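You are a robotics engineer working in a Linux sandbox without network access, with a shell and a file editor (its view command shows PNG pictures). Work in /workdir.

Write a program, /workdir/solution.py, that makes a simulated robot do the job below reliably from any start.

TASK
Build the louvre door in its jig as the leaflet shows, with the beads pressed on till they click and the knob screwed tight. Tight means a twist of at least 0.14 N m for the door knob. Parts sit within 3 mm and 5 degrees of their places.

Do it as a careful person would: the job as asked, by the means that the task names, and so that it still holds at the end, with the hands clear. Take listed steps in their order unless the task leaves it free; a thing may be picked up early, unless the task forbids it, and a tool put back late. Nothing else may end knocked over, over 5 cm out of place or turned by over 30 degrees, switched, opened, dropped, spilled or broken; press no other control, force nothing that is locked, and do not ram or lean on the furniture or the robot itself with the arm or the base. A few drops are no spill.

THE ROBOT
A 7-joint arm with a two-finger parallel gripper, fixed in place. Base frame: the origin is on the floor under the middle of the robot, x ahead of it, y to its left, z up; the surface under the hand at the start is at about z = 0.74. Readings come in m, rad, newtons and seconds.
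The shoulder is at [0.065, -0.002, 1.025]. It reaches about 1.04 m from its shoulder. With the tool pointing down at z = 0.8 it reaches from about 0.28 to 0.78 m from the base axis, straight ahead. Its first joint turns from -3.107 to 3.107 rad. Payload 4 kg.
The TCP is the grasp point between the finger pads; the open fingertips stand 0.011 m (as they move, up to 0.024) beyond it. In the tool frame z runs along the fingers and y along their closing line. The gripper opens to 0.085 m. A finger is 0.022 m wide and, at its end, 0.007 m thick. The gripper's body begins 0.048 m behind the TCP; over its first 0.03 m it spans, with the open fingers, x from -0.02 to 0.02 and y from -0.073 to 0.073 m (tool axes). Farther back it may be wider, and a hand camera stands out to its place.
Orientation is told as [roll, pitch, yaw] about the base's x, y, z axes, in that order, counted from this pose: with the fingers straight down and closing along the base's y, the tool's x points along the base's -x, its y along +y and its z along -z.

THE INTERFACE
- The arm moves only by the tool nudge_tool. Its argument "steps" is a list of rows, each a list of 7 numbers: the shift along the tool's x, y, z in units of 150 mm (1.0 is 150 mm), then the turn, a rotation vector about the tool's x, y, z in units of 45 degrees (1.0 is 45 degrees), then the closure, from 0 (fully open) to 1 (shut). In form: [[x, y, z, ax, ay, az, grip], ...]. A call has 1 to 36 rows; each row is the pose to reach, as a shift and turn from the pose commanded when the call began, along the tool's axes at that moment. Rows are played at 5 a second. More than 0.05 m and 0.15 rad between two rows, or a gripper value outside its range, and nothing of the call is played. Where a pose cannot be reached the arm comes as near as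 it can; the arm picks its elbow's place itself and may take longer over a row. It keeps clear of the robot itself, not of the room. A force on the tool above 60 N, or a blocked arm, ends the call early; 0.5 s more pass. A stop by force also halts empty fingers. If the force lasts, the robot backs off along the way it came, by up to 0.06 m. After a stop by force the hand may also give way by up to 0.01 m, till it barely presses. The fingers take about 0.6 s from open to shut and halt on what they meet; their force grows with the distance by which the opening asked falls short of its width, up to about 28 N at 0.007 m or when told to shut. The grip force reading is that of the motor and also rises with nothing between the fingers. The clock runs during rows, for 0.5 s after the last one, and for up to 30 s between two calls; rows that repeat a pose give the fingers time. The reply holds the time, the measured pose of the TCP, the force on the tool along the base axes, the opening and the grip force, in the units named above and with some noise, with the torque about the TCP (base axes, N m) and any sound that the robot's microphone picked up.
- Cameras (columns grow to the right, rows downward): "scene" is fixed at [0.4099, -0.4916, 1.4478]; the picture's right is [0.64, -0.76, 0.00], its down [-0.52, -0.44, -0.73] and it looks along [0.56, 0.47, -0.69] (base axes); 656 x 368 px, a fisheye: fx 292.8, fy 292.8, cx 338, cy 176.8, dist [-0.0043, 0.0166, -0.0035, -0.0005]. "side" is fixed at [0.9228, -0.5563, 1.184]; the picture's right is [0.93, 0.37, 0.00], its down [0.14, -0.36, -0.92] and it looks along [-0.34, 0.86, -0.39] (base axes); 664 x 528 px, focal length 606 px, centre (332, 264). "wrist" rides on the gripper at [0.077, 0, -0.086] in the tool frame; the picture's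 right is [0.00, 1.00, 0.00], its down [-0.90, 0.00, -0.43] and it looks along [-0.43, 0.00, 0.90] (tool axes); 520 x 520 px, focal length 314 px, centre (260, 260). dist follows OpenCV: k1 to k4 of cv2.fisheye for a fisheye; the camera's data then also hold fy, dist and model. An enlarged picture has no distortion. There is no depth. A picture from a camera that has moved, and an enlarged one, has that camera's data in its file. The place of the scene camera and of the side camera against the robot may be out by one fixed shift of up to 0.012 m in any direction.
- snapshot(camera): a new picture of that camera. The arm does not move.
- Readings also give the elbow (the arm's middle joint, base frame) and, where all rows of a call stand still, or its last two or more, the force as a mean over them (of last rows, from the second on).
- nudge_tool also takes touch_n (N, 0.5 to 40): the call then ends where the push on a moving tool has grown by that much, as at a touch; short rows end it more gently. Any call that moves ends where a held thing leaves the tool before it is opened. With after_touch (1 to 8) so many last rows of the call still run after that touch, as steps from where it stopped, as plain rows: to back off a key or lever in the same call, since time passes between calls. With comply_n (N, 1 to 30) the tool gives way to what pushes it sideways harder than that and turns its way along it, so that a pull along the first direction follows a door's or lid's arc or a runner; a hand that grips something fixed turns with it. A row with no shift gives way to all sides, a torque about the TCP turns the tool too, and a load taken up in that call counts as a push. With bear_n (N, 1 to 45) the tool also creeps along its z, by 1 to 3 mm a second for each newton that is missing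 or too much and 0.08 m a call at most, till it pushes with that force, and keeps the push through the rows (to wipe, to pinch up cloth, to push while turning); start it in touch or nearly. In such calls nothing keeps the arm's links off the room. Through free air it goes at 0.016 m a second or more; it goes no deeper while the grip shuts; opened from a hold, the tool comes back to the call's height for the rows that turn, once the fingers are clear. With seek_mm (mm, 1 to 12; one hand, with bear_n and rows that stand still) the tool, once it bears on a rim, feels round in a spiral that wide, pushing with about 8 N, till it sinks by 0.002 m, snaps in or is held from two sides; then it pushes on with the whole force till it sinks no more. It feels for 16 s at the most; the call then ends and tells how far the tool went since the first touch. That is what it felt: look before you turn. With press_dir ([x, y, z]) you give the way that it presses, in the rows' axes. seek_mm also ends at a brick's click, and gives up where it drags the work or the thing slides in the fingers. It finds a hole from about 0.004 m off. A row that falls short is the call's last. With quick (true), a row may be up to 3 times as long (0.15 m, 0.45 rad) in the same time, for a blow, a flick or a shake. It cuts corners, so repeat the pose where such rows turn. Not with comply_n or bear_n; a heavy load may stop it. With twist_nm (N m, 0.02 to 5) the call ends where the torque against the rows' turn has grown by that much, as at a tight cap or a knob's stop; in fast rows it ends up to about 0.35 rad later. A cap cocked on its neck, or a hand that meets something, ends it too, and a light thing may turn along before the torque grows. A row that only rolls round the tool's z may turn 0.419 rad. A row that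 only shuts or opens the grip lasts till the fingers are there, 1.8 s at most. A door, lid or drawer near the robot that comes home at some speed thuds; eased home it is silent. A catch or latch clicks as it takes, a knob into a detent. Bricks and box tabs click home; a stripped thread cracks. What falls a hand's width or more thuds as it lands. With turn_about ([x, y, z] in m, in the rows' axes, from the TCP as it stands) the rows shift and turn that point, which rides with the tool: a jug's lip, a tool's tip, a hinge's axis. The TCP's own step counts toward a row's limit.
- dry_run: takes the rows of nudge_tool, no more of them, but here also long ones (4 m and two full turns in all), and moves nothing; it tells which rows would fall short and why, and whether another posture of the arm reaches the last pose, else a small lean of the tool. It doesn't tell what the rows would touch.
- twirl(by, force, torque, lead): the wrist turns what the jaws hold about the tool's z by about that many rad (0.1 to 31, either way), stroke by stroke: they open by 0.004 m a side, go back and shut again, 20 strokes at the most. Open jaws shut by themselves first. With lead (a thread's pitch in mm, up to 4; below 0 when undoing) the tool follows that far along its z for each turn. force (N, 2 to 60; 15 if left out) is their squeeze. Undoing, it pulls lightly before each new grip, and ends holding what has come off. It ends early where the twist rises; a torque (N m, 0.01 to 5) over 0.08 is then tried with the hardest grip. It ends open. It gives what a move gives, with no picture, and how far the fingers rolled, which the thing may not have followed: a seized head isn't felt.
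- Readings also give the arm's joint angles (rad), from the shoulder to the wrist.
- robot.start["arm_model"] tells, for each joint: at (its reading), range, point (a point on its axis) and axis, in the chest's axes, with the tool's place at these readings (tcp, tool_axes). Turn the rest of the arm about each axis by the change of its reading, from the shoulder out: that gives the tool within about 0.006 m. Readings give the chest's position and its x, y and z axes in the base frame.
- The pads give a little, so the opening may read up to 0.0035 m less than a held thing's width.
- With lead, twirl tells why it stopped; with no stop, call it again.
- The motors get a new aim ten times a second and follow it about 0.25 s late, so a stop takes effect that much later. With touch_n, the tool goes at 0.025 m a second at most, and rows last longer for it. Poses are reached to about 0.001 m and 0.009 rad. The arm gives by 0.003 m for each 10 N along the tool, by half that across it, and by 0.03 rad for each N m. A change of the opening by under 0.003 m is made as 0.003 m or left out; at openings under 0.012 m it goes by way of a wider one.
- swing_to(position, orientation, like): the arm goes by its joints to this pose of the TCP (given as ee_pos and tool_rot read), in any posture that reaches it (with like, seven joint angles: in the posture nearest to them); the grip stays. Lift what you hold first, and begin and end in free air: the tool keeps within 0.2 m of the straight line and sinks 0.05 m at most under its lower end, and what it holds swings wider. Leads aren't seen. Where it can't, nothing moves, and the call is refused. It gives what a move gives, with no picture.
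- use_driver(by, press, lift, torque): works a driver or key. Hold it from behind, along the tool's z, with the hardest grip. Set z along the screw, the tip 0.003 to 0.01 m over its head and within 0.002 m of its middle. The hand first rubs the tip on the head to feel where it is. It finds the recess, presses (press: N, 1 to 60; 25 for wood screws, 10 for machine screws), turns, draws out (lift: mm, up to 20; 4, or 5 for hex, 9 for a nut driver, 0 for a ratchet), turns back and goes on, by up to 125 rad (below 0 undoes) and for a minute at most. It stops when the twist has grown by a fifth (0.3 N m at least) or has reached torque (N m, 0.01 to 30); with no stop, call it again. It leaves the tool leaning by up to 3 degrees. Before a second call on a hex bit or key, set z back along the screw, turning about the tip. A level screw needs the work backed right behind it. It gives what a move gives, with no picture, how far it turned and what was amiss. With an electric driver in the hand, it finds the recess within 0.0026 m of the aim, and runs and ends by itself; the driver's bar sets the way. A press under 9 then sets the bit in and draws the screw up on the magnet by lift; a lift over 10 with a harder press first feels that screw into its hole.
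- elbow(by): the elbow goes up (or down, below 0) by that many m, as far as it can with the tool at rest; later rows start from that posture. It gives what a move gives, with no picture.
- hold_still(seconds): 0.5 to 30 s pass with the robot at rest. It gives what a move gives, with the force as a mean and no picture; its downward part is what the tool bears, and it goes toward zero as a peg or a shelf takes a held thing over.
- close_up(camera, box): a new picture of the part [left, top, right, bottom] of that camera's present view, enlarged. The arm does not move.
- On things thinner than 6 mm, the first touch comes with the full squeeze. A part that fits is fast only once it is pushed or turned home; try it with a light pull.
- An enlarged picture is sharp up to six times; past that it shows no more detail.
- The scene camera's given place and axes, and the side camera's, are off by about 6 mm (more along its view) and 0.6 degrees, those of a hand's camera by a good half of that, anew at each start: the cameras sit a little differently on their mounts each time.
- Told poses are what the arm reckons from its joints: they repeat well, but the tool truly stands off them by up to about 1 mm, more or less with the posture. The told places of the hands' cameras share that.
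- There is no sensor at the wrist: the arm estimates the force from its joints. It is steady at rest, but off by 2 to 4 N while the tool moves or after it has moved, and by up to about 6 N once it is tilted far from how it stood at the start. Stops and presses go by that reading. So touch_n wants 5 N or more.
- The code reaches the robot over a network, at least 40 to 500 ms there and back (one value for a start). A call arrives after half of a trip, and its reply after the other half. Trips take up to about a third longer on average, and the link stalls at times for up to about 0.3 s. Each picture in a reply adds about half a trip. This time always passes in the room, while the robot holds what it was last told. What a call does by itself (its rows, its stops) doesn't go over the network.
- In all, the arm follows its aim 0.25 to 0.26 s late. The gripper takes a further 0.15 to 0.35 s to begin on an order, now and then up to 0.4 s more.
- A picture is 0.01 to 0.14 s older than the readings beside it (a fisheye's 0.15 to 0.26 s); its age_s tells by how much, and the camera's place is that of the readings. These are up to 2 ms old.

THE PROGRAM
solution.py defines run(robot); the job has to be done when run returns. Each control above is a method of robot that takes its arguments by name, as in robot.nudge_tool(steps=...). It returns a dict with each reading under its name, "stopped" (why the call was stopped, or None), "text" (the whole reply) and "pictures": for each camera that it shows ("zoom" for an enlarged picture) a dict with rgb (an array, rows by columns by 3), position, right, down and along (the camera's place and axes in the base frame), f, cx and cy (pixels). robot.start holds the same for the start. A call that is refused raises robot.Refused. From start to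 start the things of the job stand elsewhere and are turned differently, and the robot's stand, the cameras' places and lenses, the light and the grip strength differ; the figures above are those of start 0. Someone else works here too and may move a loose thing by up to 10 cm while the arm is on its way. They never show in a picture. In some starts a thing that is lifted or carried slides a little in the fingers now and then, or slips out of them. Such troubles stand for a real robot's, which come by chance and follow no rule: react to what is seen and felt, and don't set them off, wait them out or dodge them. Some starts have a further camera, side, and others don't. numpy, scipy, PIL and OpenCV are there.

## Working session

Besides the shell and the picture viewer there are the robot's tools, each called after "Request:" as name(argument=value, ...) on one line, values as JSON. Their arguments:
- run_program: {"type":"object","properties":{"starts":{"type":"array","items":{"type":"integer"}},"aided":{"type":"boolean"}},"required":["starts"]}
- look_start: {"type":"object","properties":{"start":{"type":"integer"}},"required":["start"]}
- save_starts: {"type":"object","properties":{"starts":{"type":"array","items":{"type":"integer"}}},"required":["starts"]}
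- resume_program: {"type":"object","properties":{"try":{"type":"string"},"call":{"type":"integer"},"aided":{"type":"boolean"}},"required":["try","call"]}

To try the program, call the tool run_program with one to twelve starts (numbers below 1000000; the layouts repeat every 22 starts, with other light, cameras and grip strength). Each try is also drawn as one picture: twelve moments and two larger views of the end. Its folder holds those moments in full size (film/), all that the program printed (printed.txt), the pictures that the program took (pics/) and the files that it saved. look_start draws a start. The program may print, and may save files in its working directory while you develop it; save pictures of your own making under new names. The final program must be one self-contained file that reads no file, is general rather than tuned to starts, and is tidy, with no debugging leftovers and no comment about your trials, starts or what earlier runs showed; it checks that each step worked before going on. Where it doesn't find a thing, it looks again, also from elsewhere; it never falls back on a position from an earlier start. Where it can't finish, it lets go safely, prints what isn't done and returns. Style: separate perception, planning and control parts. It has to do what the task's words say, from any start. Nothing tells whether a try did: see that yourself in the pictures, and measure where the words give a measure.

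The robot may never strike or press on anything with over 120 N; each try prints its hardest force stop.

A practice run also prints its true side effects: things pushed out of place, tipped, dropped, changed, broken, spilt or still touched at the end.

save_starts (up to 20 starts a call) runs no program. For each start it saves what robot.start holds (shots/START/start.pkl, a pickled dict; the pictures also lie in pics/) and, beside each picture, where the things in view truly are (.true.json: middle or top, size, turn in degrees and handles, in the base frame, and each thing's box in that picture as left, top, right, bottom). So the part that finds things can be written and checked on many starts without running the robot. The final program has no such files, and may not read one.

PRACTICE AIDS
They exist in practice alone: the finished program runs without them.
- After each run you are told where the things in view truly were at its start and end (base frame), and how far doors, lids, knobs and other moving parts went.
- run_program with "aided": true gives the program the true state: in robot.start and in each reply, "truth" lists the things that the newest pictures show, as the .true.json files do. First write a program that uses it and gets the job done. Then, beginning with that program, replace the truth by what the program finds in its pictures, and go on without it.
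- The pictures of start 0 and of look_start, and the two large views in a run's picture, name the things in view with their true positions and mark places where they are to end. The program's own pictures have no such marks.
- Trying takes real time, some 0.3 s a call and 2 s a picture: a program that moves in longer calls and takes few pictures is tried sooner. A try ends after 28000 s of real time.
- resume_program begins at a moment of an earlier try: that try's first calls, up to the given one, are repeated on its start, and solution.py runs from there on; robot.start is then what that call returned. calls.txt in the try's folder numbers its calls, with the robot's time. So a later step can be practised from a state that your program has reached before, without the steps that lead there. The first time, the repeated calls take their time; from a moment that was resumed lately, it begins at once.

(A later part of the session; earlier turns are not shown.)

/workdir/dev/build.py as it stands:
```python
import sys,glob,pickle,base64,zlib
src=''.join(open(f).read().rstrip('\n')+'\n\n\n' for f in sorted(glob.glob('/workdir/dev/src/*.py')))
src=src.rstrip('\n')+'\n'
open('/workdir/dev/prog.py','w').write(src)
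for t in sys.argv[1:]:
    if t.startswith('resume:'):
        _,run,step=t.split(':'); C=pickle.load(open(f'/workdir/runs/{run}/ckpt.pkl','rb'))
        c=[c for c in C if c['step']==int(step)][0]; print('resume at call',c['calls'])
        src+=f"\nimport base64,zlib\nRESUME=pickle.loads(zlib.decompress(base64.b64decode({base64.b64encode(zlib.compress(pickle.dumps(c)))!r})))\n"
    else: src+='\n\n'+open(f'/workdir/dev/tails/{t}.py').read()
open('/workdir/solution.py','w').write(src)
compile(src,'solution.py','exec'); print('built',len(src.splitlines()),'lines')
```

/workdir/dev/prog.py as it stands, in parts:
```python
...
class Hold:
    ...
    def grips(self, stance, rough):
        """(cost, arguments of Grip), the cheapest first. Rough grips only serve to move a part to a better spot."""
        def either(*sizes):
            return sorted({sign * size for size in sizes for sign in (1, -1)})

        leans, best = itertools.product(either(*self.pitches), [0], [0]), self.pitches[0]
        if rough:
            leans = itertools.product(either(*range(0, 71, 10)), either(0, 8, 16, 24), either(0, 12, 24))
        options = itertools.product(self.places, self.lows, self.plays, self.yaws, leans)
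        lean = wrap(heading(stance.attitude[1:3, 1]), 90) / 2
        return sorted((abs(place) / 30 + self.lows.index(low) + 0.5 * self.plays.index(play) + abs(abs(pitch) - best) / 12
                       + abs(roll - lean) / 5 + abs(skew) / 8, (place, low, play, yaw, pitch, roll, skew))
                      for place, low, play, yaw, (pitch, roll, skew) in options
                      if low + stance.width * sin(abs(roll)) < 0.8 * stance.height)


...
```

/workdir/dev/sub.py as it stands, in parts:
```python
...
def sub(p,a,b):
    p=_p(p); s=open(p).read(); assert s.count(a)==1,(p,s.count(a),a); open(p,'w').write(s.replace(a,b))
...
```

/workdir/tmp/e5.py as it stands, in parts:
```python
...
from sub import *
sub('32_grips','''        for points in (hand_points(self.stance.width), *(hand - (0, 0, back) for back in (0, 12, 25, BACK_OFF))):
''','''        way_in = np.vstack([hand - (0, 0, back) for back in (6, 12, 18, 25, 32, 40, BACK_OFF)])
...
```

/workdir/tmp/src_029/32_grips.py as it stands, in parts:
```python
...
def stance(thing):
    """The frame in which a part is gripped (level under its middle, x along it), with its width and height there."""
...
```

```bash
cd /workdir && cat dev/src/54_builder.py dev/src/40_control.py
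```

```text
# ======================================================================================
# The job: the leaflet's steps
# ======================================================================================

ATTEMPTS = 9


def both_ways(pose, cost=0):
    return [(cost, pose), (cost, pose @ turn(z=180))]


def all_round(pose):
    """The goals for a round part, which has to stand before it is taken there."""
    return lambda stance: [(0, pose @ turn(z=yaw)) for yaw in ALL_ROUND if stance.upright]


def peg_hole(rail, peg):
    """The pose of a peg, moved into the nearer hole of the rail."""
    holes = apply(rail.pose, grid((-STILE_Y, STILE_Y), [0], [0]))
    return frame(holes[norm(holes - peg[:3, 3]).argmin()], peg[:3, :3])


def slot_of(slat, slots):
    """The key of the slot that the slat has both its ends in, or None."""
    for key, slot in slots.items():
        ends = apply(inv(slot) @ slat.pose, grid((-73.5, 73.5), [0], [15]))
        if slat.aligned_with(slot, 40, 15) and (abs(ends[:, 1]) < 3).all() and (ends[:, 2] < 11).all():
            return key
    return None


class Builder:
    """Builds the door step by step."""

    def __init__(self, robot):
        self.arm, self.world = Arm(robot), World()
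        self.lookout = Lookout(self.arm, self.world)
        self.handler = Handler(self.arm, self.world, self.lookout)
        self.jig = None
        self.goal = None                # where the part in the hand is to go

    def steps(self):
        """The job as (name, method, arguments)."""
        return [('finding the kit', self.begin), ('first stile', self.stile), ('second stile', self.stile),
                ('left rail', self.rail, -1), ('right rail', self.rail, 1),
                *[(f'peg {k + 1}', self.peg, *corner) for k, corner in enumerate(itertools.product((-1, 1), (-1, 1)))],
                *[(f'slat {k + 1}', self.slat) for k in range(len(SLOT_X))],
                ('far bead', self.bead, PLAIN_STILE), ('near bead', self.bead, KNOB_STILE),
                ('knob', self.knob), ('tightening the knob', self.tighten)]

    def build(self):
        steps = self.steps()
        while steps and self.attempt(*steps[0]):
            steps.pop(0)
        self.attempt('clearing off', self.clear_off)
        print('Not done: ' + ', '.join(name for name, *_ in steps) if steps else 'The door is built.')

    def attempt(self, name, step, *arguments):
        """Tries a step until it has worked. A part that will not go in is put back and taken anew."""
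        for count in range(ATTEMPTS):
            try:
                if self.arm.held and (self.goal is None or count % 3 == 0 or not self.handler.gap_fits()):
                    self.handler.put_back()
                step(*arguments)
                return True
            except Setback as setback:
                print(f'{name}: {setback}')
                if isinstance(setback, Dropped):
                    self.handler.lose(setback.position)
        return False

    def begin(self):
        self.arm.unwind()
        self.jig = self.lookout.find_the_kit()

    def clear_off(self):
        if self.arm.held:
            self.arm.touch(shift(z=-150) @ self.arm.aim)
            self.handler.let_go()
        self.arm.set_gap(FULL_GAP / 2)
        if self.jig is not None:
            self.lookout.look_at(self.jig[:3, 3], 300)

    # ---- what the steps share --------------------------------------------------------

    def choose(self, *shapes):
        """The part to go on with: the one in the hand, or else a loose one, after a look at it. Strays come first."""
        if self.arm.held:
            return self.handler.taken
        if not self.world.loose(*shapes):
            self.lookout.take_stock(self.lookout.survey())
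        if not self.world.loose(*shapes):
            raise Setback(f'no {shapes[0].name} is to be found')
        thing = min(self.world.loose(*shapes), key=lambda thing: (
            thing.tries - 4.5 * thing.astray, norm(thing.position - (SHOULDER + self.jig[:3, 3]) / 2)))
        thing.tries += 1
        if thing.astray or thing.shape in PATTERNS:
            self.lookout.locate(thing)
        return thing

    def fetch(self, thing, goals):
        """Takes the part, unless it is in the hand; returns the pose among goals(stance) that it goes to."""
        if not self.arm.held:
            self.goal = None
            self.goal = self.handler.fetch(thing, goals)
        return self.goal.copy()

    def lower(self, *part_poses, **options):
        """Moves the held part slowly through these poses; True where it has met something."""
        return self.arm.touch(*map(self.handler.tool_for, part_poses), **options)

    def end_first(self, entry, half, dip):
        """Lets a bar into a gap that it only just fits: one end goes in and up to its wall, then the other."""
        tilt = turn(y=np.degrees(dip / half))
        return self.lower(entry @ shift(-1.5, 0, 7) @ tilt, entry @ shift(-1.5) @ tilt,
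                          entry @ shift(1.3) @ tilt, entry @ shift(1.3, 0, -dip), force=14, step=1.5)

    def height_over(self, goal):
        return difference(goal, self.handler.part_pose)[2]

    def settle(self, goal, within, at_worst=0.0):
        """Sees to it that the held part is down to within so much of its goal, feeling round for it if need be."""
        for options in ({}, {'seek_mm': 4}):
            if self.height_over(goal) > within:
                self.arm.bear(12, **options)
        if self.height_over(goal) > max(within, at_worst):
            self.back_out(goal)

    def back_out(self, goal):
        self.arm.withdraw(shift(*30 * goal[:3, 2]) @ self.arm.aim)
        raise Setback(f'the {self.arm.held.shape.name} does not go in')

    def confirm(self, thing, goal, height=2.0):
        """Checks by a picture that a part which has been let go lies at its goal."""
        fit = Fit([self.arm.look()], thing.shape, goal, (1, 1, 0.3, 0.1, 0.1, 0.3), reach=2.5)
        seen = fit.support() > 0.6 and (thing.shape not in STILES or fit.support(NOTCH) > 0.35)
        if not seen or (abs(difference(goal, fit.pose)) > (2.5, 1.7, height, 2, 1, 1)).any():
            raise Setback(f'the {thing.shape.name} does not lie as it should')

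    def accept(self, place, thing, pose):
        self.world.fitted[place], thing.pose, thing.astray = thing, pose, False

    def sight(self, views, thing):
        """Corrects the pose of a stile or rail in the door by these pictures."""
        screens = [*self.world.all(PEG, BEAD), Thing(self.arm.held.shape, self.handler.part_pose)]
        fit = Fit(views, thing.shape, thing.pose, (1, 1, 0.02, 0.003, 0.003, 0.3), reach=2.5, screens=screens)
        if fit.support() > 0.5 and steps_between(thing.pose, fit.pose, 2.4, 1.5) < 1:
            thing.pose = fit.pose

    # ---- the steps -------------------------------------------------------------------

    def stile(self):
        thing = self.choose(*STILES)
        goal = self.fetch(thing, lambda _: [(0, self.jig @ shift(y=-STILE_Y * slot_side(thing.shape)))])
        self.handler.hover(goal @ shift(z=22))
        outward = -1.5 * slot_side(thing.shape)
        self.lower(goal @ shift(z=16), goal @ shift(z=5), goal @ shift(0, outward, 4.5), goal @ shift(0, outward, -7), force=12)
        self.settle(goal, 0.9, at_worst=1.5)
        self.confirm(self.handler.let_go(), goal, height=1.5)
        self.accept(thing.shape.name, thing, goal)

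    def rail(self, side):
        goal = self.fetch(self.choose(RAIL), lambda _: both_ways(self.jig @ shift(side * RAIL_X) @ turn(z=90)))
        self.handler.hover(goal @ shift(z=38))
        outward = shift(*self.jig[:3, 0] * side * 1.2)
        self.end_first(outward @ goal @ shift(z=15), 66, 3.2)
        self.lower(outward @ goal @ shift(z=9), goal @ shift(z=5), goal @ shift(z=-8), force=14)
        self.settle(goal, 1.8)
        thing = self.handler.let_go()
        self.confirm(thing, goal)
        self.accept(('rail', side), thing, goal)

    def peg(self, x, y):
        thing, rail = self.choose(PEG), self.world.fitted['rail', x]
        corner = self.jig @ shift(x * RAIL_X, y * STILE_Y, 3)
        if self.arm.held or not (thing.aligned_with(corner, 30, 10) and norm((thing.middle - corner[:3, 3])[:2]) < 3):
            self.insert_peg(thing, rail, corner)
        goal = peg_hole(rail, corner)
        if not any(-4 < self.handler.press(apply(goal, (0, 0, 42)), force, 35) < 2 for force in (25, 45)):
            raise Setback('the peg does not go home')
        self.accept(('peg', x, y), thing, goal)

    def insert_peg(self, thing, rail, corner):
        goal = self.fetch(thing, all_round(corner))
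        self.sight(self.handler.hover(goal @ shift(z=41), apply(goal, [(0, 0, 27), (0, 0, 52)])), rail)
        goal = peg_hole(rail, goal)
        self.lower(goal @ shift(z=38), goal @ shift(z=3), force=12, step=2)
        self.settle(goal, 25)
        self.handler.let_go(rise=max(self.height_over(goal), 3) + 20)

    def slat(self):
        thing = self.choose(SLAT)
        free = {k: self.jig @ slot for k, slot in enumerate(SLOTS) if ('slat', k) not in self.world.fitted}
        if self.arm.held or slot_of(thing, free) is None:
            self.insert_slat(thing, free)
        index = slot_of(thing, free)
        goal = free[index] @ shift(z=-SLOT_DEPTH)
        if self.push_slat(goal) > 2.5:
            raise Setback('the slat does not go home')
        self.confirm(thing, goal)
        self.accept(('slat', index), thing, goal)

    def insert_slat(self, thing, free):
        """Starts a slat in a pair of slots as deep as the hand can go, and lets it slide in."""
        def goals(stance):
            """The hand needs room on the slat's lower side to hold it by its faces, on its upper side by its edges."""
            slot, ways = (min(free), ((19.5, 0), (8, 0))) if stance.upright else (max(free), ((12, 0), (8, 0), (7, 8)))
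            return [goal for rank, (depth, flatter) in enumerate(ways)
                    for goal in both_ways(free[slot] @ turn(x=flatter) @ shift(z=-depth), 3 * rank)]

        goal = self.fetch(thing, goals)
        depth = (30 - (inv(self.jig) @ goal)[2, 3]) / goal[2, 2]
        mouth = goal @ shift(z=depth)
        local, upright = inv(self.jig) @ mouth, self.handler.grip.stance.upright
        self.handler.stand_on(self.jig @ shift(RAIL_X if upright else local[0, 3] - 2.5, 0, 30) @ turn(z=heading(local[:3, 0])))
        self.handler.hover(mouth @ shift(-16 * np.sign(inv(self.arm.held.pose)[0, 0]), 0, 22), freedom=GAUGED)
        self.end_first(mouth @ shift(z=0.5), 73.5, 5)
        self.lower(goal, force=10)
        if self.height_over(mouth) > -5.5:
            self.back_out(mouth)
        self.handler.let_go(6 if upright else 4)
        thing.pose = goal

    def push_slat(self, goal):
        """Pushes a slat down its slots with the shut fingers; returns by how much it still stands out."""
        arm, top = self.arm, goal @ shift(z=30)
        side = 90 * np.sign(arm.aim[:3, 0] @ self.jig[:3, 1])
        axes = frame(axes=self.jig[:3, :3]) @ turn(y=20) @ turn(z=side) @ DOWNWARD
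        far, near, home = (shift(*apply(top, (0, 0, back)) + (0, 0, 1)) @ axes @ shift(z=-fingertip(0)) for back in (45, 28, 0.5))
        arm.set_gap(0)
        arm.travel(self.world, far)
        arm.touch(near, home, force=10, step=5)
        short = (arm.pose[:3, 3] - home[:3, 3]) @ top[:3, 2]
        arm.withdraw(far)
        return short

    def bead(self, shape):
        stile, side = self.world.fitted[shape.name], slot_side(shape)
        seat = inv(stile.pose) @ self.fetch(self.choose(BEAD), lambda _: both_ways(stile.pose @ shift(0, side * PIN_Y, 30)))
        self.sight(self.handler.hover(stile.pose @ shift(0, -24 * side, 32) @ seat), stile)
        goal, self.arm.heard = stile.pose @ seat, ''
        self.arm.line(self.handler.tool_for(goal @ shift(z=30)))
        self.lower(goal @ shift(z=12), goal @ shift(z=-8), force=10, step=1.5)
        self.settle(goal, 4)
        thing = self.handler.let_go()
        if 'snap' not in self.arm.heard:
            self.confirm(thing, goal)
        for x, force in ((0, 30), (0, 45), (-PIN_X, 45), (PIN_X, 45)):
            if 'snap' not in self.arm.heard:
                self.handler.press(apply(goal, (x, 0, 8)), force)
        if 'snap' not in self.arm.heard:
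            raise Setback('the bead has not clicked')
        self.accept(('bead', side), thing, goal)

    def knob(self):
        stud = self.world.fitted[KNOB_STILE.name].pose @ shift(0, STUD_Y, 30)
        goal = self.fetch(self.choose(KNOB), all_round(stud @ shift(z=6))) @ shift(z=-6)
        self.handler.hover(goal @ shift(z=35), apply(goal, [(0, 0, 0), (0, 0, 60)]), freedom=UNTILTED)
        self.lower(goal @ shift(z=20), goal @ shift(z=-5), force=7, step=2)
        self.settle(goal, 8.5)
        self.accept('knob', self.handler.hand_over(), goal)

    def tighten(self):
        arm, knob = self.arm, self.world.fitted['knob']
        tight = any('torque asked' in self.screw(knob, 31) for _ in range(5))
        height = self.handler.press(apply(knob.pose, (0, 0, 32)), 0)
        if tight and height > 1.5:          # it has jammed on its way down
            self.screw(knob, -2 * np.pi * np.clip(7 - height, 1, 2))
        if not (tight and -4 < height < 1.5):
            raise Setback('the knob is not screwed down')

    def screw(self, knob, angle):
        """Turns the knob on its stud, with the fingertips just clear of the bead; returns why the turning has ended."""
        arm, tool = self.arm, self.handler.upright_at(apply(knob.pose, (0, 0, 14)), KNOB_WIDTH)
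        arm.set_gap(KNOB_WIDTH + 16)
        ending = 'blocked' if arm.touch(tool, force=10, step=5) else str(arm.twirl(angle)['stopped'])
        arm.set_gap(KNOB_WIDTH + 16)
        arm.withdraw(shift(z=45) @ arm.aim)
        return ending


def run(robot):
    Builder(robot).build()
# ======================================================================================
# Control
# ======================================================================================

TOOL_AXES = np.diag([-1.0, 1.0, -1.0])   # where the orientation reads zero


class Arm:
    """Moves the tool to poses in the base frame, as the hand camera tells that frame."""

    def __init__(self, robot):
        self.robot, self.reply = robot, robot.start
        self.optics = Optics()
        self.bias = np.zeros(3)                 # what the camera's account adds to the tool's position
        self.accounts = []                      # for each picture, the tool's pose as read and as the camera tells it
        self.aim = self.pose                    # the pose last commanded
        self.closure = 1 - min(self.gap / FULL_GAP, 1)
        self.held = None                        # the part in the hand, with its pose in the tool frame
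        self.heard = ''                         # the sounds since this was last cleared

    @property
    def pose(self):
        axes = Rotation.from_euler('xyz', self.reply['tool_rot']).as_matrix() @ TOOL_AXES
        return frame(1000 * np.asarray(self.reply['ee_pos']) + self.bias, axes)

    @property
    def gap(self):
        return 1000 * self.reply['finger_gap']

    @property
    def force(self):
        return np.asarray(self.reply.get('mean force', self.reply['force']), float)

    @property
    def twist(self):
        return np.degrees(self.reply['joint angles'][6])

    @property
    def cramped(self):
        """Whether the joints have wound themselves far from their usual posture."""
        return (abs(np.array(self.reply['joint angles'])[::2]) > (2.6, 2.2, 1.9, 2.9)).any()

    def call(self, control, **arguments):
        try:
            reply = getattr(self.robot, control)(**arguments)
        except self.robot.Refused as refusal:
            raise Setback(f'the robot has refused: {refusal}') from refusal
        self.heard += str(reply.get('heard', ''))
        if 'ee_pos' in reply:
            self.reply = reply
        if self.held and (self.gap < 2.5 or 'left the tool' in str(reply.get('stopped'))):
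            lost, self.held, self.aim = self.held, None, self.pose
            raise Dropped(lost.shape.name, apply(self.pose, lost.position))
        return reply

    def rows(self, poses):
        return [[*map(float, difference(self.aim, pose) / (150, 150, 150, 45, 45, 45)), float(self.closure)]
                for pose in poses]

    def play(self, poses, rest=1, **options):
        """Goes through the poses; False where the robot has stopped before the last of them."""
        poses = list(poses) + [poses[-1]] * rest
        while poses:
            count = 1
            while count < min(36, len(poses)) and norm(difference(self.aim, poses[count])[3:]) < 130:
                count += 1
            self.call('nudge_tool', steps=self.rows(poses[:count]), **options)
            if self.reply['stopped'] or 'out of reach' in self.reply['text']:
                self.aim = self.stopping_place([self.aim] + poses[:count])
                return False
            self.aim, poses = poses[count - 1], poses[count:]
        return True

    def stopping_place(self, poses):
        """The pose that stays commanded after a call through these poses has been cut short."""
        row = re.search(r'row (\d+)', self.reply['stopped'] or '')
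        if not row or "row's line" not in self.reply['stopped']:
            return self.pose
        end = min(int(row[1]), len(poses) - 1)
        while end > 1 and steps_between(poses[end - 1], poses[end], 0.1, 0.1) < 1:
            end -= 1
        step, gone = difference(poses[end - 1], poses[end]), difference(poses[end - 1], self.pose)
        return poses[end - 1] @ offset(step * (gone[:3] @ step[:3]) / max(step[:3] @ step[:3], 0.01))

    def line(self, goal, step=20.0, rest=1, **options):
        return self.play(straight(self.aim, goal, step), rest, **options)

    def touch(self, *goals, force=7.0, step=3.0):
        """Goes slowly through these poses; True where it has met something on the way."""
        legs = zip((self.aim, *goals), goals)
        return not self.play([pose for a, b in legs for pose in straight(a, b, step, 1.5)], touch_n=force)

    def bear(self, force, towards=None, **options):
        """Pushes straight down with this force, on the spot or on the way towards a pose; begins in touch."""
        poses = [self.aim] * 12 if towards is None else [self.aim] * 3 + straight(self.aim, towards, 4)
        self.play(poses, bear_n=force, press_dir=[float(-v) for v in self.aim[2, :3]], **options)
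        self.aim = self.pose

    def twirl(self, angle):
        """Turns a thing on a thread of a millimetre's pitch, up to a twist safely over the 0.14 N m that count as tight."""
        reply = self.call('twirl', by=angle, force=25, torque=0.2, lead=float(np.sign(angle)))
        self.aim = self.pose
        return reply

    def unwind(self):
        """Brings the arm into its usual posture, high over the table."""
        azimuth = np.clip(polar(self.aim)[0], -70, 70)
        goal = from_polar([azimuth, 480, 1100, 0, 0, 0])
        if self.aim[2, 3] < TABLE_Z + 220:
            self.call('elbow', by=0.3)
            self.line(shift(z=70) @ self.aim)
            self.line(frame(goal[:3, 3], self.aim[:3, :3]))
        if self.aim[2, 3] < TABLE_Z + 120:
            raise Setback('the arm is stuck')
        angles = Rotation.from_matrix(goal[:3, :3] @ TOOL_AXES).as_euler('xyz')
        self.call('swing_to', position=((goal[:3, 3] - self.bias) / 1000).tolist(), orientation=angles.tolist(),
                  like=[float(np.radians(azimuth)), 0.3, 0, 1.3, 0, 1.5, 0])
        self.aim = self.pose

    def travel(self, world, goal):
        """Goes to a pose by a clear way."""
        if self.cramped:
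            self.unwind()
        body = hand_points(self.gap)
        if self.held:
            body = np.vstack([body, apply(self.held.pose, self.held.shape.skin())])
        if not self.play(world.route(self.aim, self.twist, goal, body, bool(self.held)), rest=2):
            raise Setback('the arm was stopped on its way')
        self.arrive(goal)

    def arrive(self, goal):
        """In free air, makes good what the tool's pose differs from the one thought to be commanded."""
        for _ in range(3):
            if steps_between(self.aim, self.pose, 1.1, 0.6) < 1:
                self.aim = self.aim @ offset(difference(self.aim, self.pose) / 4)
                return
            self.aim = self.pose
            if norm(self.force) > 15 or not self.line(goal, 5, rest=2):
                break
        if steps_between(self.aim, self.pose, 3, 1.5) > 1 or steps_between(self.aim, goal, 1, 1) > 1:
            raise Setback('the arm has not got there')

    def withdraw(self, goal):
        """Goes straight out of a contact, to a pose in free air."""
        self.line(goal, 12, rest=2)
        self.arrive(goal)

    def set_gap(self, gap):
        self.closure = float(np.clip(1 - gap / FULL_GAP, 0, 1))
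        self.play([self.aim], rest=3)

    def look(self):
        view = View(self.call('snapshot', camera='wrist')['pictures']['wrist'], self.gap, self.optics)
        self.accounts.append((shift(*-self.bias) @ self.pose, view.told @ inv(CAMERA_MOUNT)))
        bias, displacement = reconcile(self.accounts)
        self.aim, self.bias = shift(*bias - self.bias) @ self.aim, bias
        self.optics.mount = shift(*displacement) @ CAMERA_MOUNT
        return view

    def close_up(self, view, points, margin=12.0):
        """An enlarged picture of these points; `view` is a whole picture from the present pose."""
        points = np.atleast_2d(points)
        pixels, size = view.project(points), view.rgb.shape[0]
        half = np.clip(np.ptp(pixels, axis=0).max() / 2 + margin * view.scale(points).max(), size / 12, size / 2)
        middle = np.clip((pixels.min(0) + pixels.max(0)) / 2, half, size - half)
        corner, side = np.floor(middle - half).astype(int), int(2 * half)
        reply = self.call('close_up', camera='wrist', box=[int(v) for v in (*corner, *(corner + side))])
        return View(reply['pictures']['zoom'], self.gap, self.optics)
```

```bash
cd /workdir && cat dev/src/50_lookout.py dev/src/26_stray.py
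```

```text
# ======================================================================================
# The job: looking
# ======================================================================================

LYING = (6, 6, 0.03, 0.005, 0.005, 3)   # how far a first guess may be off, for a thing that lies flat
KIT = (((RACK,), 1), (STILES, 2), ((RAIL,), 2), ((BEAD,), 2), ((BLOCK,), 1), ((REST,), 1), ((KNOB,), 1))
LEAST_MERIT, SURE_MERIT = 1.0, 1.25     # of a find in a hunt


def close_range(shape):
    """The distance from which a thing fills the picture."""
    return 2.4 * max(shape.high[0], 80)


class Lookout:
    """Moves the camera about and keeps the world up to date."""

    def __init__(self, arm, world):
        self.arm, self.world = arm, world
        self.surveys = 0

    def look_from(self, pose):
        self.arm.travel(self.world, pose)
        return self.arm.look()

    def look_at(self, target, distance, yaw=None, **options):
        yaw = heading(target - SHOULDER) if yaw is None else yaw
        return self.look_from(self.world.viewpoint(target, distance, yaw, self.arm.gap, **options))

    def look_round(self, target, distance, count):
        """Pictures of one spot from four sides, which change with the count."""
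        outward = heading(target - SHOULDER) + 20 * (count % 3 - 1)
        return [self.look_at(target, distance, outward + aside, slant=slant, tilt=tilt)
                for aside, slant, tilt in ((90, 12, 10), (0, 14, 0), (0, 2, -26), (-90, 12, 10))]

    def survey(self):
        """Pictures of the whole table, from an inner and an outer ring about the robot; other ones each time."""
        first, views, azimuths = np.clip(polar(self.arm.aim)[0], -70, 70) + 13 * (self.surveys % 3), [], []
        self.surveys += 1
        for way in (np.arange(first, 125, 30), np.arange(first - 30, -125, -30)):
            for azimuth in way:
                views.append(self.look_from(from_polar([azimuth, 410, 1150, 0, -10, 0])))
                if shows_table(views[-1]):
                    azimuths.append(azimuth)
                elif azimuths:
                    break
        for azimuth in sorted(azimuths):
            views.append(self.look_from(from_polar([azimuth, 600, 1130, 0, -33, 0])))
        return views

    def find_the_kit(self):
        """Finds the table and what stands on it; returns the jig's pose."""
        world, views = self.world, self.survey()
        self.arm.optics.table_colour = table_colour(views)
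        if self.arm.optics.table_colour is None:
            raise Setback('the table is not in view')
        world.table = table_outline(views)
        world.things = [Thing(LEAFLET, pose) for pose in search(views, LEAFLET_PATTERN, 1, world.table)]
        found = search(views, JIG_PATTERN, 1, world.table, world.things)
        if not found:
            raise Setback('the jig is not in view')
        facing_away = found[0][:3, 1] @ (found[0][:3, 3] - SHOULDER) > 0
        jig = self.gauge(found[0] @ shift(z=BOARD) @ turn(z=0 if facing_away else 180))
        world.add(JIG, jig)
        world.add(FENCES, jig)
        if not self.take_stock(views):
            self.take_stock(self.survey())
        return jig

    def gauge(self, jig):
        """Calibrates the camera on the empty jig; returns the jig's exact pose."""
        yaw = heading(jig[:3, 1])
        views = [self.look_at(apply(jig, (x, y, 10)), distance, yaw + more, lean=lean, slant=slant)
                 for x, y, distance, more, lean, slant in ((0, 70, 330, 0, 22, 10), (-158, 100, 160, 90, 0, 10),
                                                           (0, 0, 330, 90, 0, 20), (0, 0, 400, 0, 0, 8),
                                                           (158, -100, 150, 0, 0, 10), (0, 0, 330, -90, 0, 20))]
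        jig, error = calibrate(views, jig)
        if error > 0.6:
            self.arm.optics.mount_error = np.eye(4)
            raise Setback('the jig cannot be made out')
        return jig

    def take_stock(self, views):
        """Adds what a survey shows of the things that are still missing; True if none is missing then."""
        world, found = self.world, []
        for (shape, *alike), count in KIT:
            missing = count - len(world.all(shape, *alike))
            found += [world.add(shape, pose) for pose in self.matches(views, shape, missing, world.things)]
        for holder in found:
            part, places = CONTENTS.get(holder.shape, (None, ()))
            if part is PEG:
                self.recognise(holder)
            for place in places:
                world.add(part, holder.pose @ place)
        world.clutter = cKDTree(clutter(views, world.table, world.things))
        return all(len(world.all(*shapes)) == count for shapes, count in KIT)

    def matches(self, views, shape, count, known, near=None):
        """Rough poses of things of this shape; a bead is taken to be as high as on its rest."""
        poses = search(views, PATTERNS[shape], count, self.world.table, known, near)
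        return [pose @ shift(z=12 if shape is BEAD else 0) for pose in poses]

    def nearest_match(self, view, thing, unsure):
        """The rough pose at which a picture shows the thing, leaving out all but the `unsure` things."""
        known = [other for other in self.world.things if other not in unsure]
        poses = self.matches([view], thing.shape, 2, known, thing.position)
        return min(poses, key=lambda pose: norm(pose[:3, 3] - thing.position), default=None)

    def locate(self, thing):
        """Corrects the pose of a loose part."""
        if thing.astray or not self.recognise(thing):
            thing.astray = True
            self.hunt(thing)

    def recognise(self, thing):
        """Looks for a thing that lies flat near its last place; corrects its pose and those of moved neighbours."""
        world = self.world
        for distance, aside in ((close_range(thing.shape), 0), (400, 0), (close_range(thing.shape), 60)):
            view = self.look_at(thing.position, distance, heading(thing.position - SHOULDER) + aside, slant=12)
            moved = [other for other in world.loose(*STILES, RAIL, BEAD, KNOB)
                     if other is not thing and not other.astray and has_gone(view, other)]
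            pose = self.nearest_match(view, thing, [thing, *moved])
            if pose is not None and self.make_out(view, thing, pose):
                while moved:
                    pose = self.nearest_match(view, moved[-1], moved)
                    neighbour = moved.pop()
                    neighbour.pose = neighbour.pose if pose is None else pose
                return True
        return False

    def hunt(self, thing):
        """Finds a part that may lie anyhow: round its last place, or else on the whole table."""
        arm, world, size = self.arm, self.world, close_range(thing.shape)
        last = np.r_[thing.middle[:2], TABLE_Z + 25]

        def search_in(views, shape, centre, radius):
            return Hunt(views, shape, world.others(thing), world.seats(thing), lambda points: (
                (inside(world.table, points) > 0) & (norm((points - centre)[..., :2]) < radius + shape.high[0])))

        arm.set_gap(arm.gap + 10)
        arm.line(shift(z=40) @ arm.aim, 10)
        arm.set_gap(0)
        finds, visited = [], []
        for radius in (230, np.inf):
            views = self.survey() if radius == np.inf else self.look_round(last, max(size, 300), thing.tries)
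            for rough in search_in(views, thing.shape, last, radius).likeliest()[:4]:
                middle = apply(rough, thing.shape.middle)
                if all(norm(middle - place) > 25 for place in visited) and all(find[0] < SURE_MERIT for find in finds):
                    visited.append(middle)
                    close = self.look_round(middle, size, thing.tries)
                    for rank, shape in enumerate(world.identities(thing)):
                        merit, pose = search_in(close, shape, middle, 40).find()
                        finds.append((merit - 0.1 * rank, shape, pose))
            merit, shape, pose = max(finds, key=lambda find: find[0])
            if merit > LEAST_MERIT:
                thing.shape, thing.pose = shape, pose
                return
        thing.pose = shift(*last[:2])
        raise Setback(f'the {thing.shape.name} is not to be seen on the table')

    def make_out(self, view, thing, pose):
        """Gives the thing the exact pose near this rough one; False where the pictures do not bear it out."""
        views, freedom = [view], LYING
        guesses = [guess for guess in ways_to_lie(thing.shape, pose) if guess.shape in self.world.identities(thing)]
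        if thing.shape is BEAD:
            outward = heading(pose[:3, 3] - SHOULDER)
            across = outward + wrap(heading(pose[:3, 0]) + 90 - outward, 180)
            views = [self.look_at(pose[:3, 3], 240, across, slant=slant, tilt=tilt) for slant, tilt in ((22, 0), (-4, -18))]
            freedom = (4, 4, 0.02, 0.05, 0.01, 2)
            guesses[1:] = [guess for guess in guesses[1:]
                           if clearance(apply(guess.pose, BEAD.surface()), self.world.all(REST), floor=0) > -3]
        if thing.shape is KNOB:
            views = [self.arm.close_up(view, pose[:3, 3], margin=50)]
        fit = best_fit(views, guesses, freedom, screens=self.world.all(LEAFLET))
        if fit.support() < 0.55 or not fit.marks_agree():
            return False
        thing.shape, thing.pose = fit.shape, fit.pose
        return True
# ---- finding a part that may lie anyhow ----------------------------------------------

DIRECTIONS = 12                         # into how many classes the directions of edges are sorted


def render(view, things):
    """For each pixel: how deep the table or these things lie along the view, and a colour for the face seen there."""
    rays = view.rays(np.dstack(np.indices(view.hidden.shape)[::-1]))
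    depth = (view.pose[2, 3] - TABLE_Z) / np.maximum(-rays @ view.pose[2, :3], 0.1)
    faces, palette = np.zeros(rays.shape, np.float32), np.random.default_rng(0)
    for thing in things:
        camera = inv(thing.pose) @ view.pose
        for piece, planes in zip(thing.shape.pieces, thing.shape.planes):
            where = np.nonzero(view.silhouette(apply(thing.pose, piece)))
            slopes = rays[where] @ (planes[:, :3] @ camera[:3, :3]).T
            entries = np.where(slopes < 0, (planes @ camera[:, 3]) / np.maximum(-slopes, 1e-9), 0)
            nearer = entries.max(1) < depth[where] - 0.2
            where = where[0][nearer], where[1][nearer]
            depth[where] = entries.max(1)[nearer]
            faces[where] = (palette.uniform(0, 255, 3) + 90 * planes[:, :3])[entries.argmax(1)[nearer]]
    return np.float32(depth * (view.hidden == 0)), faces


def direction_class(vectors):
    return np.round(np.arctan2(vectors[..., 1], vectors[..., 0]) / np.pi * DIRECTIONS).astype(int) % DIRECTIONS


def thin_edges(image):
    """For each pixel: the strength of the edge through it, or 0, and that edge's direction."""
    smooth = cv2.GaussianBlur(image, (0, 0), 1)
    slopes = np.stack([cv2.Sobel(smooth, -1, 1, 0), cv2.Sobel(smooth, -1, 0, 1)], axis=-1)
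    slope = np.take_along_axis(slopes, norm(slopes).argmax(2)[..., None, None], 2)[:, :, 0]
    ridges = cv2.Canny(*(np.int16(16 * slope[..., k]) for k in range(2)), 50, 50, L2gradient=True) > 0
    return ridges * norm(norm(slopes)) / (80 + abs(smooth).mean(2) / 2), slope[..., ::-1] * (1, -1)


def edge_distances(edges, classes):
    """For each class of direction and each pixel, the distance (quarter pixels) to such an edge."""
    alike = [edges & ((classes - k + 1) % DIRECTIONS < 3) for k in range(DIRECTIONS)]
    return np.array([4 * np.minimum(cv2.distanceTransform(np.uint8(~mask), cv2.DIST_L2, 3), 63) for mask in alike], np.uint8)


def attitudes(angles):
    return Rotation.from_euler('ZYX', angles, degrees=True)


class Sketch:
    """A part taken as a plain bar along x with an oblong or round section; the knob as a ball.

    A placing of it is six numbers: its middle's position, its yaw, its pitch and its roll.
    """

    def __init__(self, shape):
        corners = np.vstack(shape.solids)
        self.round, self.ball = shape in (PEG, KNOB), shape is KNOB
        self.frame = shift(z=20 if self.ball else corners[:, 2].max() / 2) @ turn(y=-90 * self.round)
        self.size = np.full(3, 15.0) if self.ball else apply(inv(self.frame), corners).max(0)
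        # Rows of the outline: how far a point lies along the axis, over the end and aside; then the same for its tangent.
        half = [(0, x, y, 0, -y, x) for x, y in ring(1, 20)[:10]] if self.ball else (
            [(x, 0, 1, 1, 0, 0) for x in np.linspace(-0.95, 0.95, 8)] + [(1, 0.7, y, 0, 0, 1) for y in (-0.5, 0, 0.5)])
        self.rim = np.vstack([half, np.negative(half)])
        self.inside = self.rim[::2, :3] * (0.9, 0.6, 0.6)

    def spans(self, centres, axes, eye):
        """For each placing, how its outline reaches along the axis, over an end and aside when seen from the eye."""
        def farthest(directions):
            local = np.einsum('nij,ni->nj', axes, directions) * (self.ball, 1, 1)
            local = local / (norm(local)[:, None] + 1e-9) if self.round else np.sign(local)
            return np.einsum('nij,nj->ni', axes, local * self.size)

        across = np.cross(axes[..., 0], centres - eye)
        return np.stack([self.size[0] * axes[..., 0], farthest(np.cross(centres - eye, across)), farthest(across)], axis=1)


class Clues:
    """The edges within some area that the known things do not account for in a picture, and where it has a part's colour."""

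    def __init__(self, view, shape, known, within):
        self.view = view
        view.depth, faces = render(view, known)
        expected, directions = thin_edges(faces)
        accounted = edge_distances(expected > 0.2, direction_class(directions))
        self.strength, self.directions = thin_edges(view.rgb.astype(np.float32))
        classes = direction_class(self.directions)
        spots = apply(view.pose, view.rays(np.dstack(np.indices(classes.shape)[::-1])) * view.depth[..., None])
        in_area = within(spots) & (view.covered([thing for thing in known if thing.shape is LEAFLET]) == 0)
        self.strength *= in_area & (np.take_along_axis(accounted, classes[None], 0)[0] > 8)
        self.distances = [edge_distances(self.strength > least, classes) for least in (0.3, 0.8)]
        shares = dict(zip(MATERIALS, np.moveaxis(view.materials, 2, 0)))
        self.colour = np.maximum(shares['pine'], 0.6 * shares['dark wood'])
        if shape in (PEG, BEAD, KNOB):
            self.colour = cv2.dilate(shares['brass'], np.ones((9, 9))) if shape is KNOB else shares['dark wood']

    def guesses(self, sketch, count, random):
        """Placings that would each account for a bit of edge."""
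        weights = np.minimum(self.strength, 1.5).astype(float) * cv2.dilate(self.colour, np.ones((5, 5))) + 1e-9
        rows, columns = np.unravel_index(random.choice(weights.size, count, p=weights.ravel() / weights.sum()), weights.shape)
        rays = self.view.rays(np.c_[columns, rows])
        points = apply(self.view.pose, rays * (self.view.depth[rows, columns] - random.uniform(0, 45, count))[:, None])
        across = np.cross(rays, np.c_[self.directions[rows, columns], np.zeros(count)]) @ self.view.pose[:3, :3].T
        angles = np.c_[heading(across.T) + 90 + random.normal(0, 2, count),
                       random.normal(0, 1, count) * random.choice((0, 6, 2000 / sketch.size[0]), count, p=(0.4, 0.4, 0.2)),
                       random.choice((0, 90), count) + random.normal(0, 30, count) * random.integers(2, size=count)]
        sides = np.c_[random.uniform(-1, 1, count), random.choice((-1, 1), (count, 2))] * sketch.size
        return np.c_[points + attitudes(angles).apply(sides), angles]

    def scores(self, sketch, centres, axes, tolerance):
        """For each placing: the share of its outline in view, and the share that is borne out."""
        view, count = self.view, len(sketch.rim)
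        spans = sketch.spans(centres, axes, view.pose[:3, 3]) @ view.pose[:3, :3]
        points = apply(inv(view.pose), centres)[:, None] + np.vstack([sketch.rim[:, :3], sketch.inside]) @ spans
        pixels = view.pixels(points)
        columns, rows = np.moveaxis(np.clip(pixels.round(), 0, len(view.depth) - 1).astype(int), 2, 0)
        seen = points[..., 2] < view.depth[rows, columns] + 2 + tolerance
        classes = direction_class(view.pixels(points[:, :count] + 0.1 * sketch.rim[:, 3:] @ spans) - pixels[:, :count])
        spread = 4 + 4 * tolerance * view.scale(centres)[:, None]
        edges = sum(ramp(distances[classes, rows[:, :count], columns[:, :count]], spread, 0) for distances in self.distances) / 2
        colour = (self.colour[rows, columns] * seen)[:, count:].sum(1) / (seen[:, count:].sum(1) + 0.1)
        return seen[:, :count].mean(1), (edges * seen[:, :count]).mean(1) * (0.2 + 0.8 * colour)


def spread_out(placings, cell, most):
    """The placings without those that come after the first few in their cell of space."""
    counts, kept = collections.Counter(), []
    for key in map(tuple, (placings[:, :3] / cell).round().tolist()):
        counts[key] += 1
        kept.append(counts[key] <= most)
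    return placings[kept]


ROLLS = [turn(x=roll) for roll in range(0, 360, 30)]
LOOKALIKES = {**dict.fromkeys(STILES, [roll @ turn(z=yaw) for roll in ROLLS for yaw in (0, 180)]),
              RAIL: ROLLS, BEAD: ROLLS, SLAT: ROLLS[:6], PEG: ROLLS[:1],
              KNOB: [turn(), turn(z=180), *(roll @ turn(z=90) for roll in ROLLS)]}
PROPPED = [roll @ turn(z=tilt) for roll in ROLLS for tilt in (45, 135)]     # a knob that leans on something


class Hunt:
    """The search for a part in some pictures, among the known things.

    `seats` are poses in slots and holes, into which it may have slid; `within` tells which points are worth a look.
    """

    def __init__(self, views, shape, known, seats, within):
        self.views, self.shape, self.known, self.seats, self.sketch = views, shape, known, seats, Sketch(shape)
        self.clues = [Clues(view, shape, known, within) for view in views]
        self.random = np.random.default_rng(0)

    def scores(self, centres, axes, tolerance):
        seen, borne_out = np.sum([clue.scores(self.sketch, centres, axes, tolerance) for clue in self.clues], axis=0)
        return borne_out / (seen + 1.5)

    def score(self, pose):
        pose = pose @ self.sketch.frame
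        return self.scores(pose[None, :3, 3], pose[None, :3, :3], 1)[0]

    def likeliest(self):
        """Rough poses at a few places, the best first, found by varying the better of many guesses again and again."""
        placings = np.vstack([clue.guesses(self.sketch, 5000, self.random) for clue in self.clues])
        for tolerance, each in ((6, 80), (5, 60), (4, 40), (3, 30), (2.5, 20), (2, 12), (1.5, 8), (1.2, 6), (1, 4), (1, 1)):
            placings = placings[np.argsort(-self.scores(placings[:, :3], attitudes(placings[:, 3:]).as_matrix(), tolerance))]
            best = spread_out(spread_out(placings, 1.5 * tolerance, 1), 50, each)[:5 * each]
            placings = np.vstack([best, self.varied(best[np.arange(8000) % len(best)], tolerance)])
        if self.sketch.ball:
            best[:, 3:] = 0, -90, 0
        poses = [frame(placing[:3], attitudes(placing[3:]).as_matrix()) @ inv(self.sketch.frame) for placing in best]
        return sorted(poses + self.seats, key=self.score, reverse=True)

    def varied(self, placings, tolerance):
        steps = self.random.normal(0, tolerance, placings.shape) * self.random.integers(2, size=placings.shape)
        swing = np.degrees(1 / self.sketch.size[0])
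        return placings + np.c_[attitudes(placings[:, 3:] * (1, 1, 0)).apply(steps[:, :3] * (2, 0.5, 1)),
                                steps[:, 3:] * (0.7 * swing, 1.5 * swing, 5)]

    def fits(self, pose):
        """Exact poses near a rough one, for each way of lying that has much the same outline."""
        middle, swing = self.sketch.frame, 3 if self.sketch.ball else np.degrees(2.5 / self.sketch.size[0])
        whole = Shape(self.shape.name, self.shape.pieces, self.shape.spots, self.shape.notches)
        freedom = (2, 2, 2, 0.01 if self.sketch.round else 6, swing, swing)
        propped = self.sketch.ball and clearance(apply(pose, [middle[:3, 3]]), self.known, floor=0) < 19
        return [Fit(self.views, whole, pose @ middle @ other @ inv(middle), freedom, 5 if self.sketch.ball else 3.5, pivot=middle)
                for other in LOOKALIKES[self.shape] + (PROPPED if propped else [])]

    def find(self):
        """The best (merit, pose)."""
        surface, best = self.shape.surface(), (0, None)
        for pose in self.likeliest()[:4]:
            if self.score(pose) < best[0] - 1.05:
                break
            for fit in self.fits(pose):
                seated = any(Thing(self.shape, fit.pose).aligned_with(seat, 20, 20) for seat in self.seats)
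                room = clearance(apply(fit.pose, surface), self.known)
                doubt = 0 if seated else ramp(room, -1.5, -12) + ramp(room, 2.5, 25)
                evidence = min(4 * self.score(fit.pose), 0.6) if self.sketch.ball else self.score(fit.pose)
                merit = evidence + fit.support() + 0.3 * fit.support(NOTCH, SPOT) - 0.4 * doubt
                if merit > best[0]:
                    best = merit, self.tidied(fit.pose, room)
        return best

    def tidied(self, pose, room):
        """A round part is so turned that its y is level; a knob that all but stands is taken to stand."""
        if self.sketch.ball and pose[2, 2] > 0.97 and abs(room) < 5:
            return shift(*apply(pose, self.shape.middle)[:2], pose[2, 3] - room - 9 * norm(pose[2, :2]))
        return pose @ turn(z=heading(pose[2]) if self.sketch.round else 0)
```

```bash
cd /workdir && cp -r dev/src tmp/src_037 && python3 dev/build.py log trace t1 && timeout 500 python3 tmp/g4.py 034_start149.2 034_start153.4 034_start147.5
```

```text
built 2255 lines
034_start149.2 rail at=[323. 264.   3.] up=[ 0. -0. -1.] direct (0.0, 16.0, 30.0, 180.0, -50.0, -8.0, 24.0) w=42 -> [-328.   63.   14.] up=[ 0.   -0.74 -0.67] t=37
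034_start153.4 slat at=[-310.  180.   -9.] up=[-0.    1.    0.04] rough (0.0, 1.8, 14.0, 180.0, -10.0, 0.0, -12.0) w=30 -> [-508.  106.   -9.] up=[ 0.  1. -0.] t=3
034_start147.5 slat at=[246. -80.  14.] up=[ 0.    1.   -0.03] rough (58.0, 0.7, 14.0, 180.0, -40.0, 0.0, 24.0) w=30 -> [-523.   18.   -9.] up=[ 0.  1. -0.] t=11
```

```bash
cd /workdir && cat dev/sub.py dev/ev.sh dev/tr.sh dev/build.py && ls dev dev/tails 2>/dev/null; ls runs | tail -30; df -h . | tail -1
```

```text
def _p(p): return '/workdir/dev/src/'+(p if p.endswith('.py') else p+'.py')
def sub(p,a,b):
    p=_p(p); s=open(p).read(); assert s.count(a)==1,(p,s.count(a),a); open(p,'w').write(s.replace(a,b))
def between(p,a,b,new):
    p=_p(p); s=open(p).read(); i=s.index(a); j=s.index(b,i) if b else len(s); open(p,'w').write(s[:i]+new+s[j:])
#!/bin/bash
# events of a run, from the first trouble of each step on
for d in "$@"; do echo "#### $d"; awk '/^==/{h=$0; on=0} /PROVOKED|^!!/{if(!on){print h; on=1}} on && /PROVOKED|^!!|HUNT|TAKE|LEAVE|DRAG/{print}' runs/$d/trace.txt | sed -e 's/ v\[\([0-9]*\),[0-9, ]*\]/ v\1/; s/\.0,/,/g; s/\.0)/)/; s/  */ /g; s/\[ /[/g; s/has slipped out of the fingers/SLIP/' | awk '!(/^!!/ && $0==p){print} {p=$0}' | cut -c1-130; done
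#!/bin/bash
# usage: tr.sh run pattern-from [lines] [width]
sed -n "/$2/,\$p" /workdir/runs/$1/trace.txt | grep -v '^  view' | sed -E 's/ +/ /g; s/\[ /[/g; s/ \]/]/g; s/-0\. /0 /g; s/([0-9])\. /\1 /g; s/([0-9])\.\]/\1]/g; s/nudge //; s/stopped in row/row/; s/\{.touch_n.: ([0-9]+)\}/T\1/' | cut -c1-${4:-230} | head -${3:-60}
import sys,glob,pickle,base64,zlib
src=''.join(open(f).read().rstrip('\n')+'\n\n\n' for f in sorted(glob.glob('/workdir/dev/src/*.py')))
src=src.rstrip('\n')+'\n'
open('/workdir/dev/prog.py','w').write(src)
for t in sys.argv[1:]:
    if t.startswith('resume:'):
        _,run,step=t.split(':'); C=pickle.load(open(f'/workdir/runs/{run}/ckpt.pkl','rb'))
        c=[c for c in C if c['step']==int(step)][0]; print('resume at call',c['calls'])
        src+=f"\nimport base64,zlib\nRESUME=pickle.loads(zlib.decompress(base64.b64decode({base64.b64encode(zlib.compress(pickle.dumps(c)))!r})))\n"
    else: src+='\n\n'+open(f'/workdir/dev/tails/{t}.py').read()
open('/workdir/solution.py','w').write(src)
compile(src,'solution.py','exec'); print('built',len(src.splitlines()),'lines')
dev:
build.py
ends.py
ev.sh
lib0.py
multi.py
prog.py
src
sub.py
tails
tr.sh
truth.py
viz.py

dev/tails:
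cal0.py
drop.py
log.py
small.py
survey0.py
t1.py
trace.py
x1.py
x2.py
x4.py
x5.py
x6.py
x7.py
032_start132
032_start133
032_start134
033_start129
033_start135
033_start136
033_start137
033_start138
033_start139
033_start140
033_start141
033_start142
033_start143
033_start144
033_start145
034_start146
034_start147
034_start148
034_start149
034_start150
034_start151
034_start152
034_start153
034_start154
034_start155
034_start156
034_start157
035_start157
036_start149
037_start155
/dev/vda        252G   16G   66G  19% /
```

```bash
cd /workdir && python3 - <<'E'
import sys; sys.path.insert(0,'dev')
from sub import *
sub('32_grips','''            leans = itertools.product(either(*range(0, 71, 10)), either(0, 8, 16, 24), either(0, 12, 24))
''','''            skews = either(0, 12) if stance.height > 7 else [0]         # fingers set askew ride up on a thin part
            leans = itertools.product(either(*range(0, 71, 10)), either(0, 8, 16, 24), skews)
''')
E
python3 dev/build.py log trace t1 && timeout 560 python3 tmp/g4.py 034_start149.2 034_start153.4 034_start147.5
```

```text
built 2256 lines
034_start149.2 rail at=[323. 264.   3.] up=[ 0. -0. -1.] direct (25.0, 6.0, 14.0, 180.0, -20.0, -24.0, 12.0) w=42 -> [-502.  -40.   14.] up=[ 0.   -0.74 -0.67] t=32
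034_start153.4 slat at=[-310.  180.   -9.] up=[-0.    1.    0.04] t=3 drag [-310.  180.   18.  178.   25.    0.] -> [-304.  160.   18.] t=6
034_start153.4 slat at=[-306.  166.   -9.] up=[-0.    1.    0.04] t=3 drag [-306.  166.   18.  178.   25.    0.] -> [-301.  147.   18.] t=6
034_start153.4 slat at=[-302.  153.   -9.] up=[-0.    1.    0.04] t=3 drag [-302.  153.   18.  178.   25.    0.] -> [-297.  133.   18.] t=6
034_start147.5 slat at=[246. -80.  14.] up=[ 0.    1.   -0.03] t=3 drag [246. -80.  41. 127. 127.  -0.] -> [ 196. -142.   41.] t=8
034_start147.5 slat at=[ 211. -123.   14.] up=[ 0.    1.   -0.03] direct (0.0, 0.7, 14.0, 0.0, 0.0, 0.0, 0.0) w=30 -> [116.  -0.  32.] up=[0.   0.71 0.71] t=0
```

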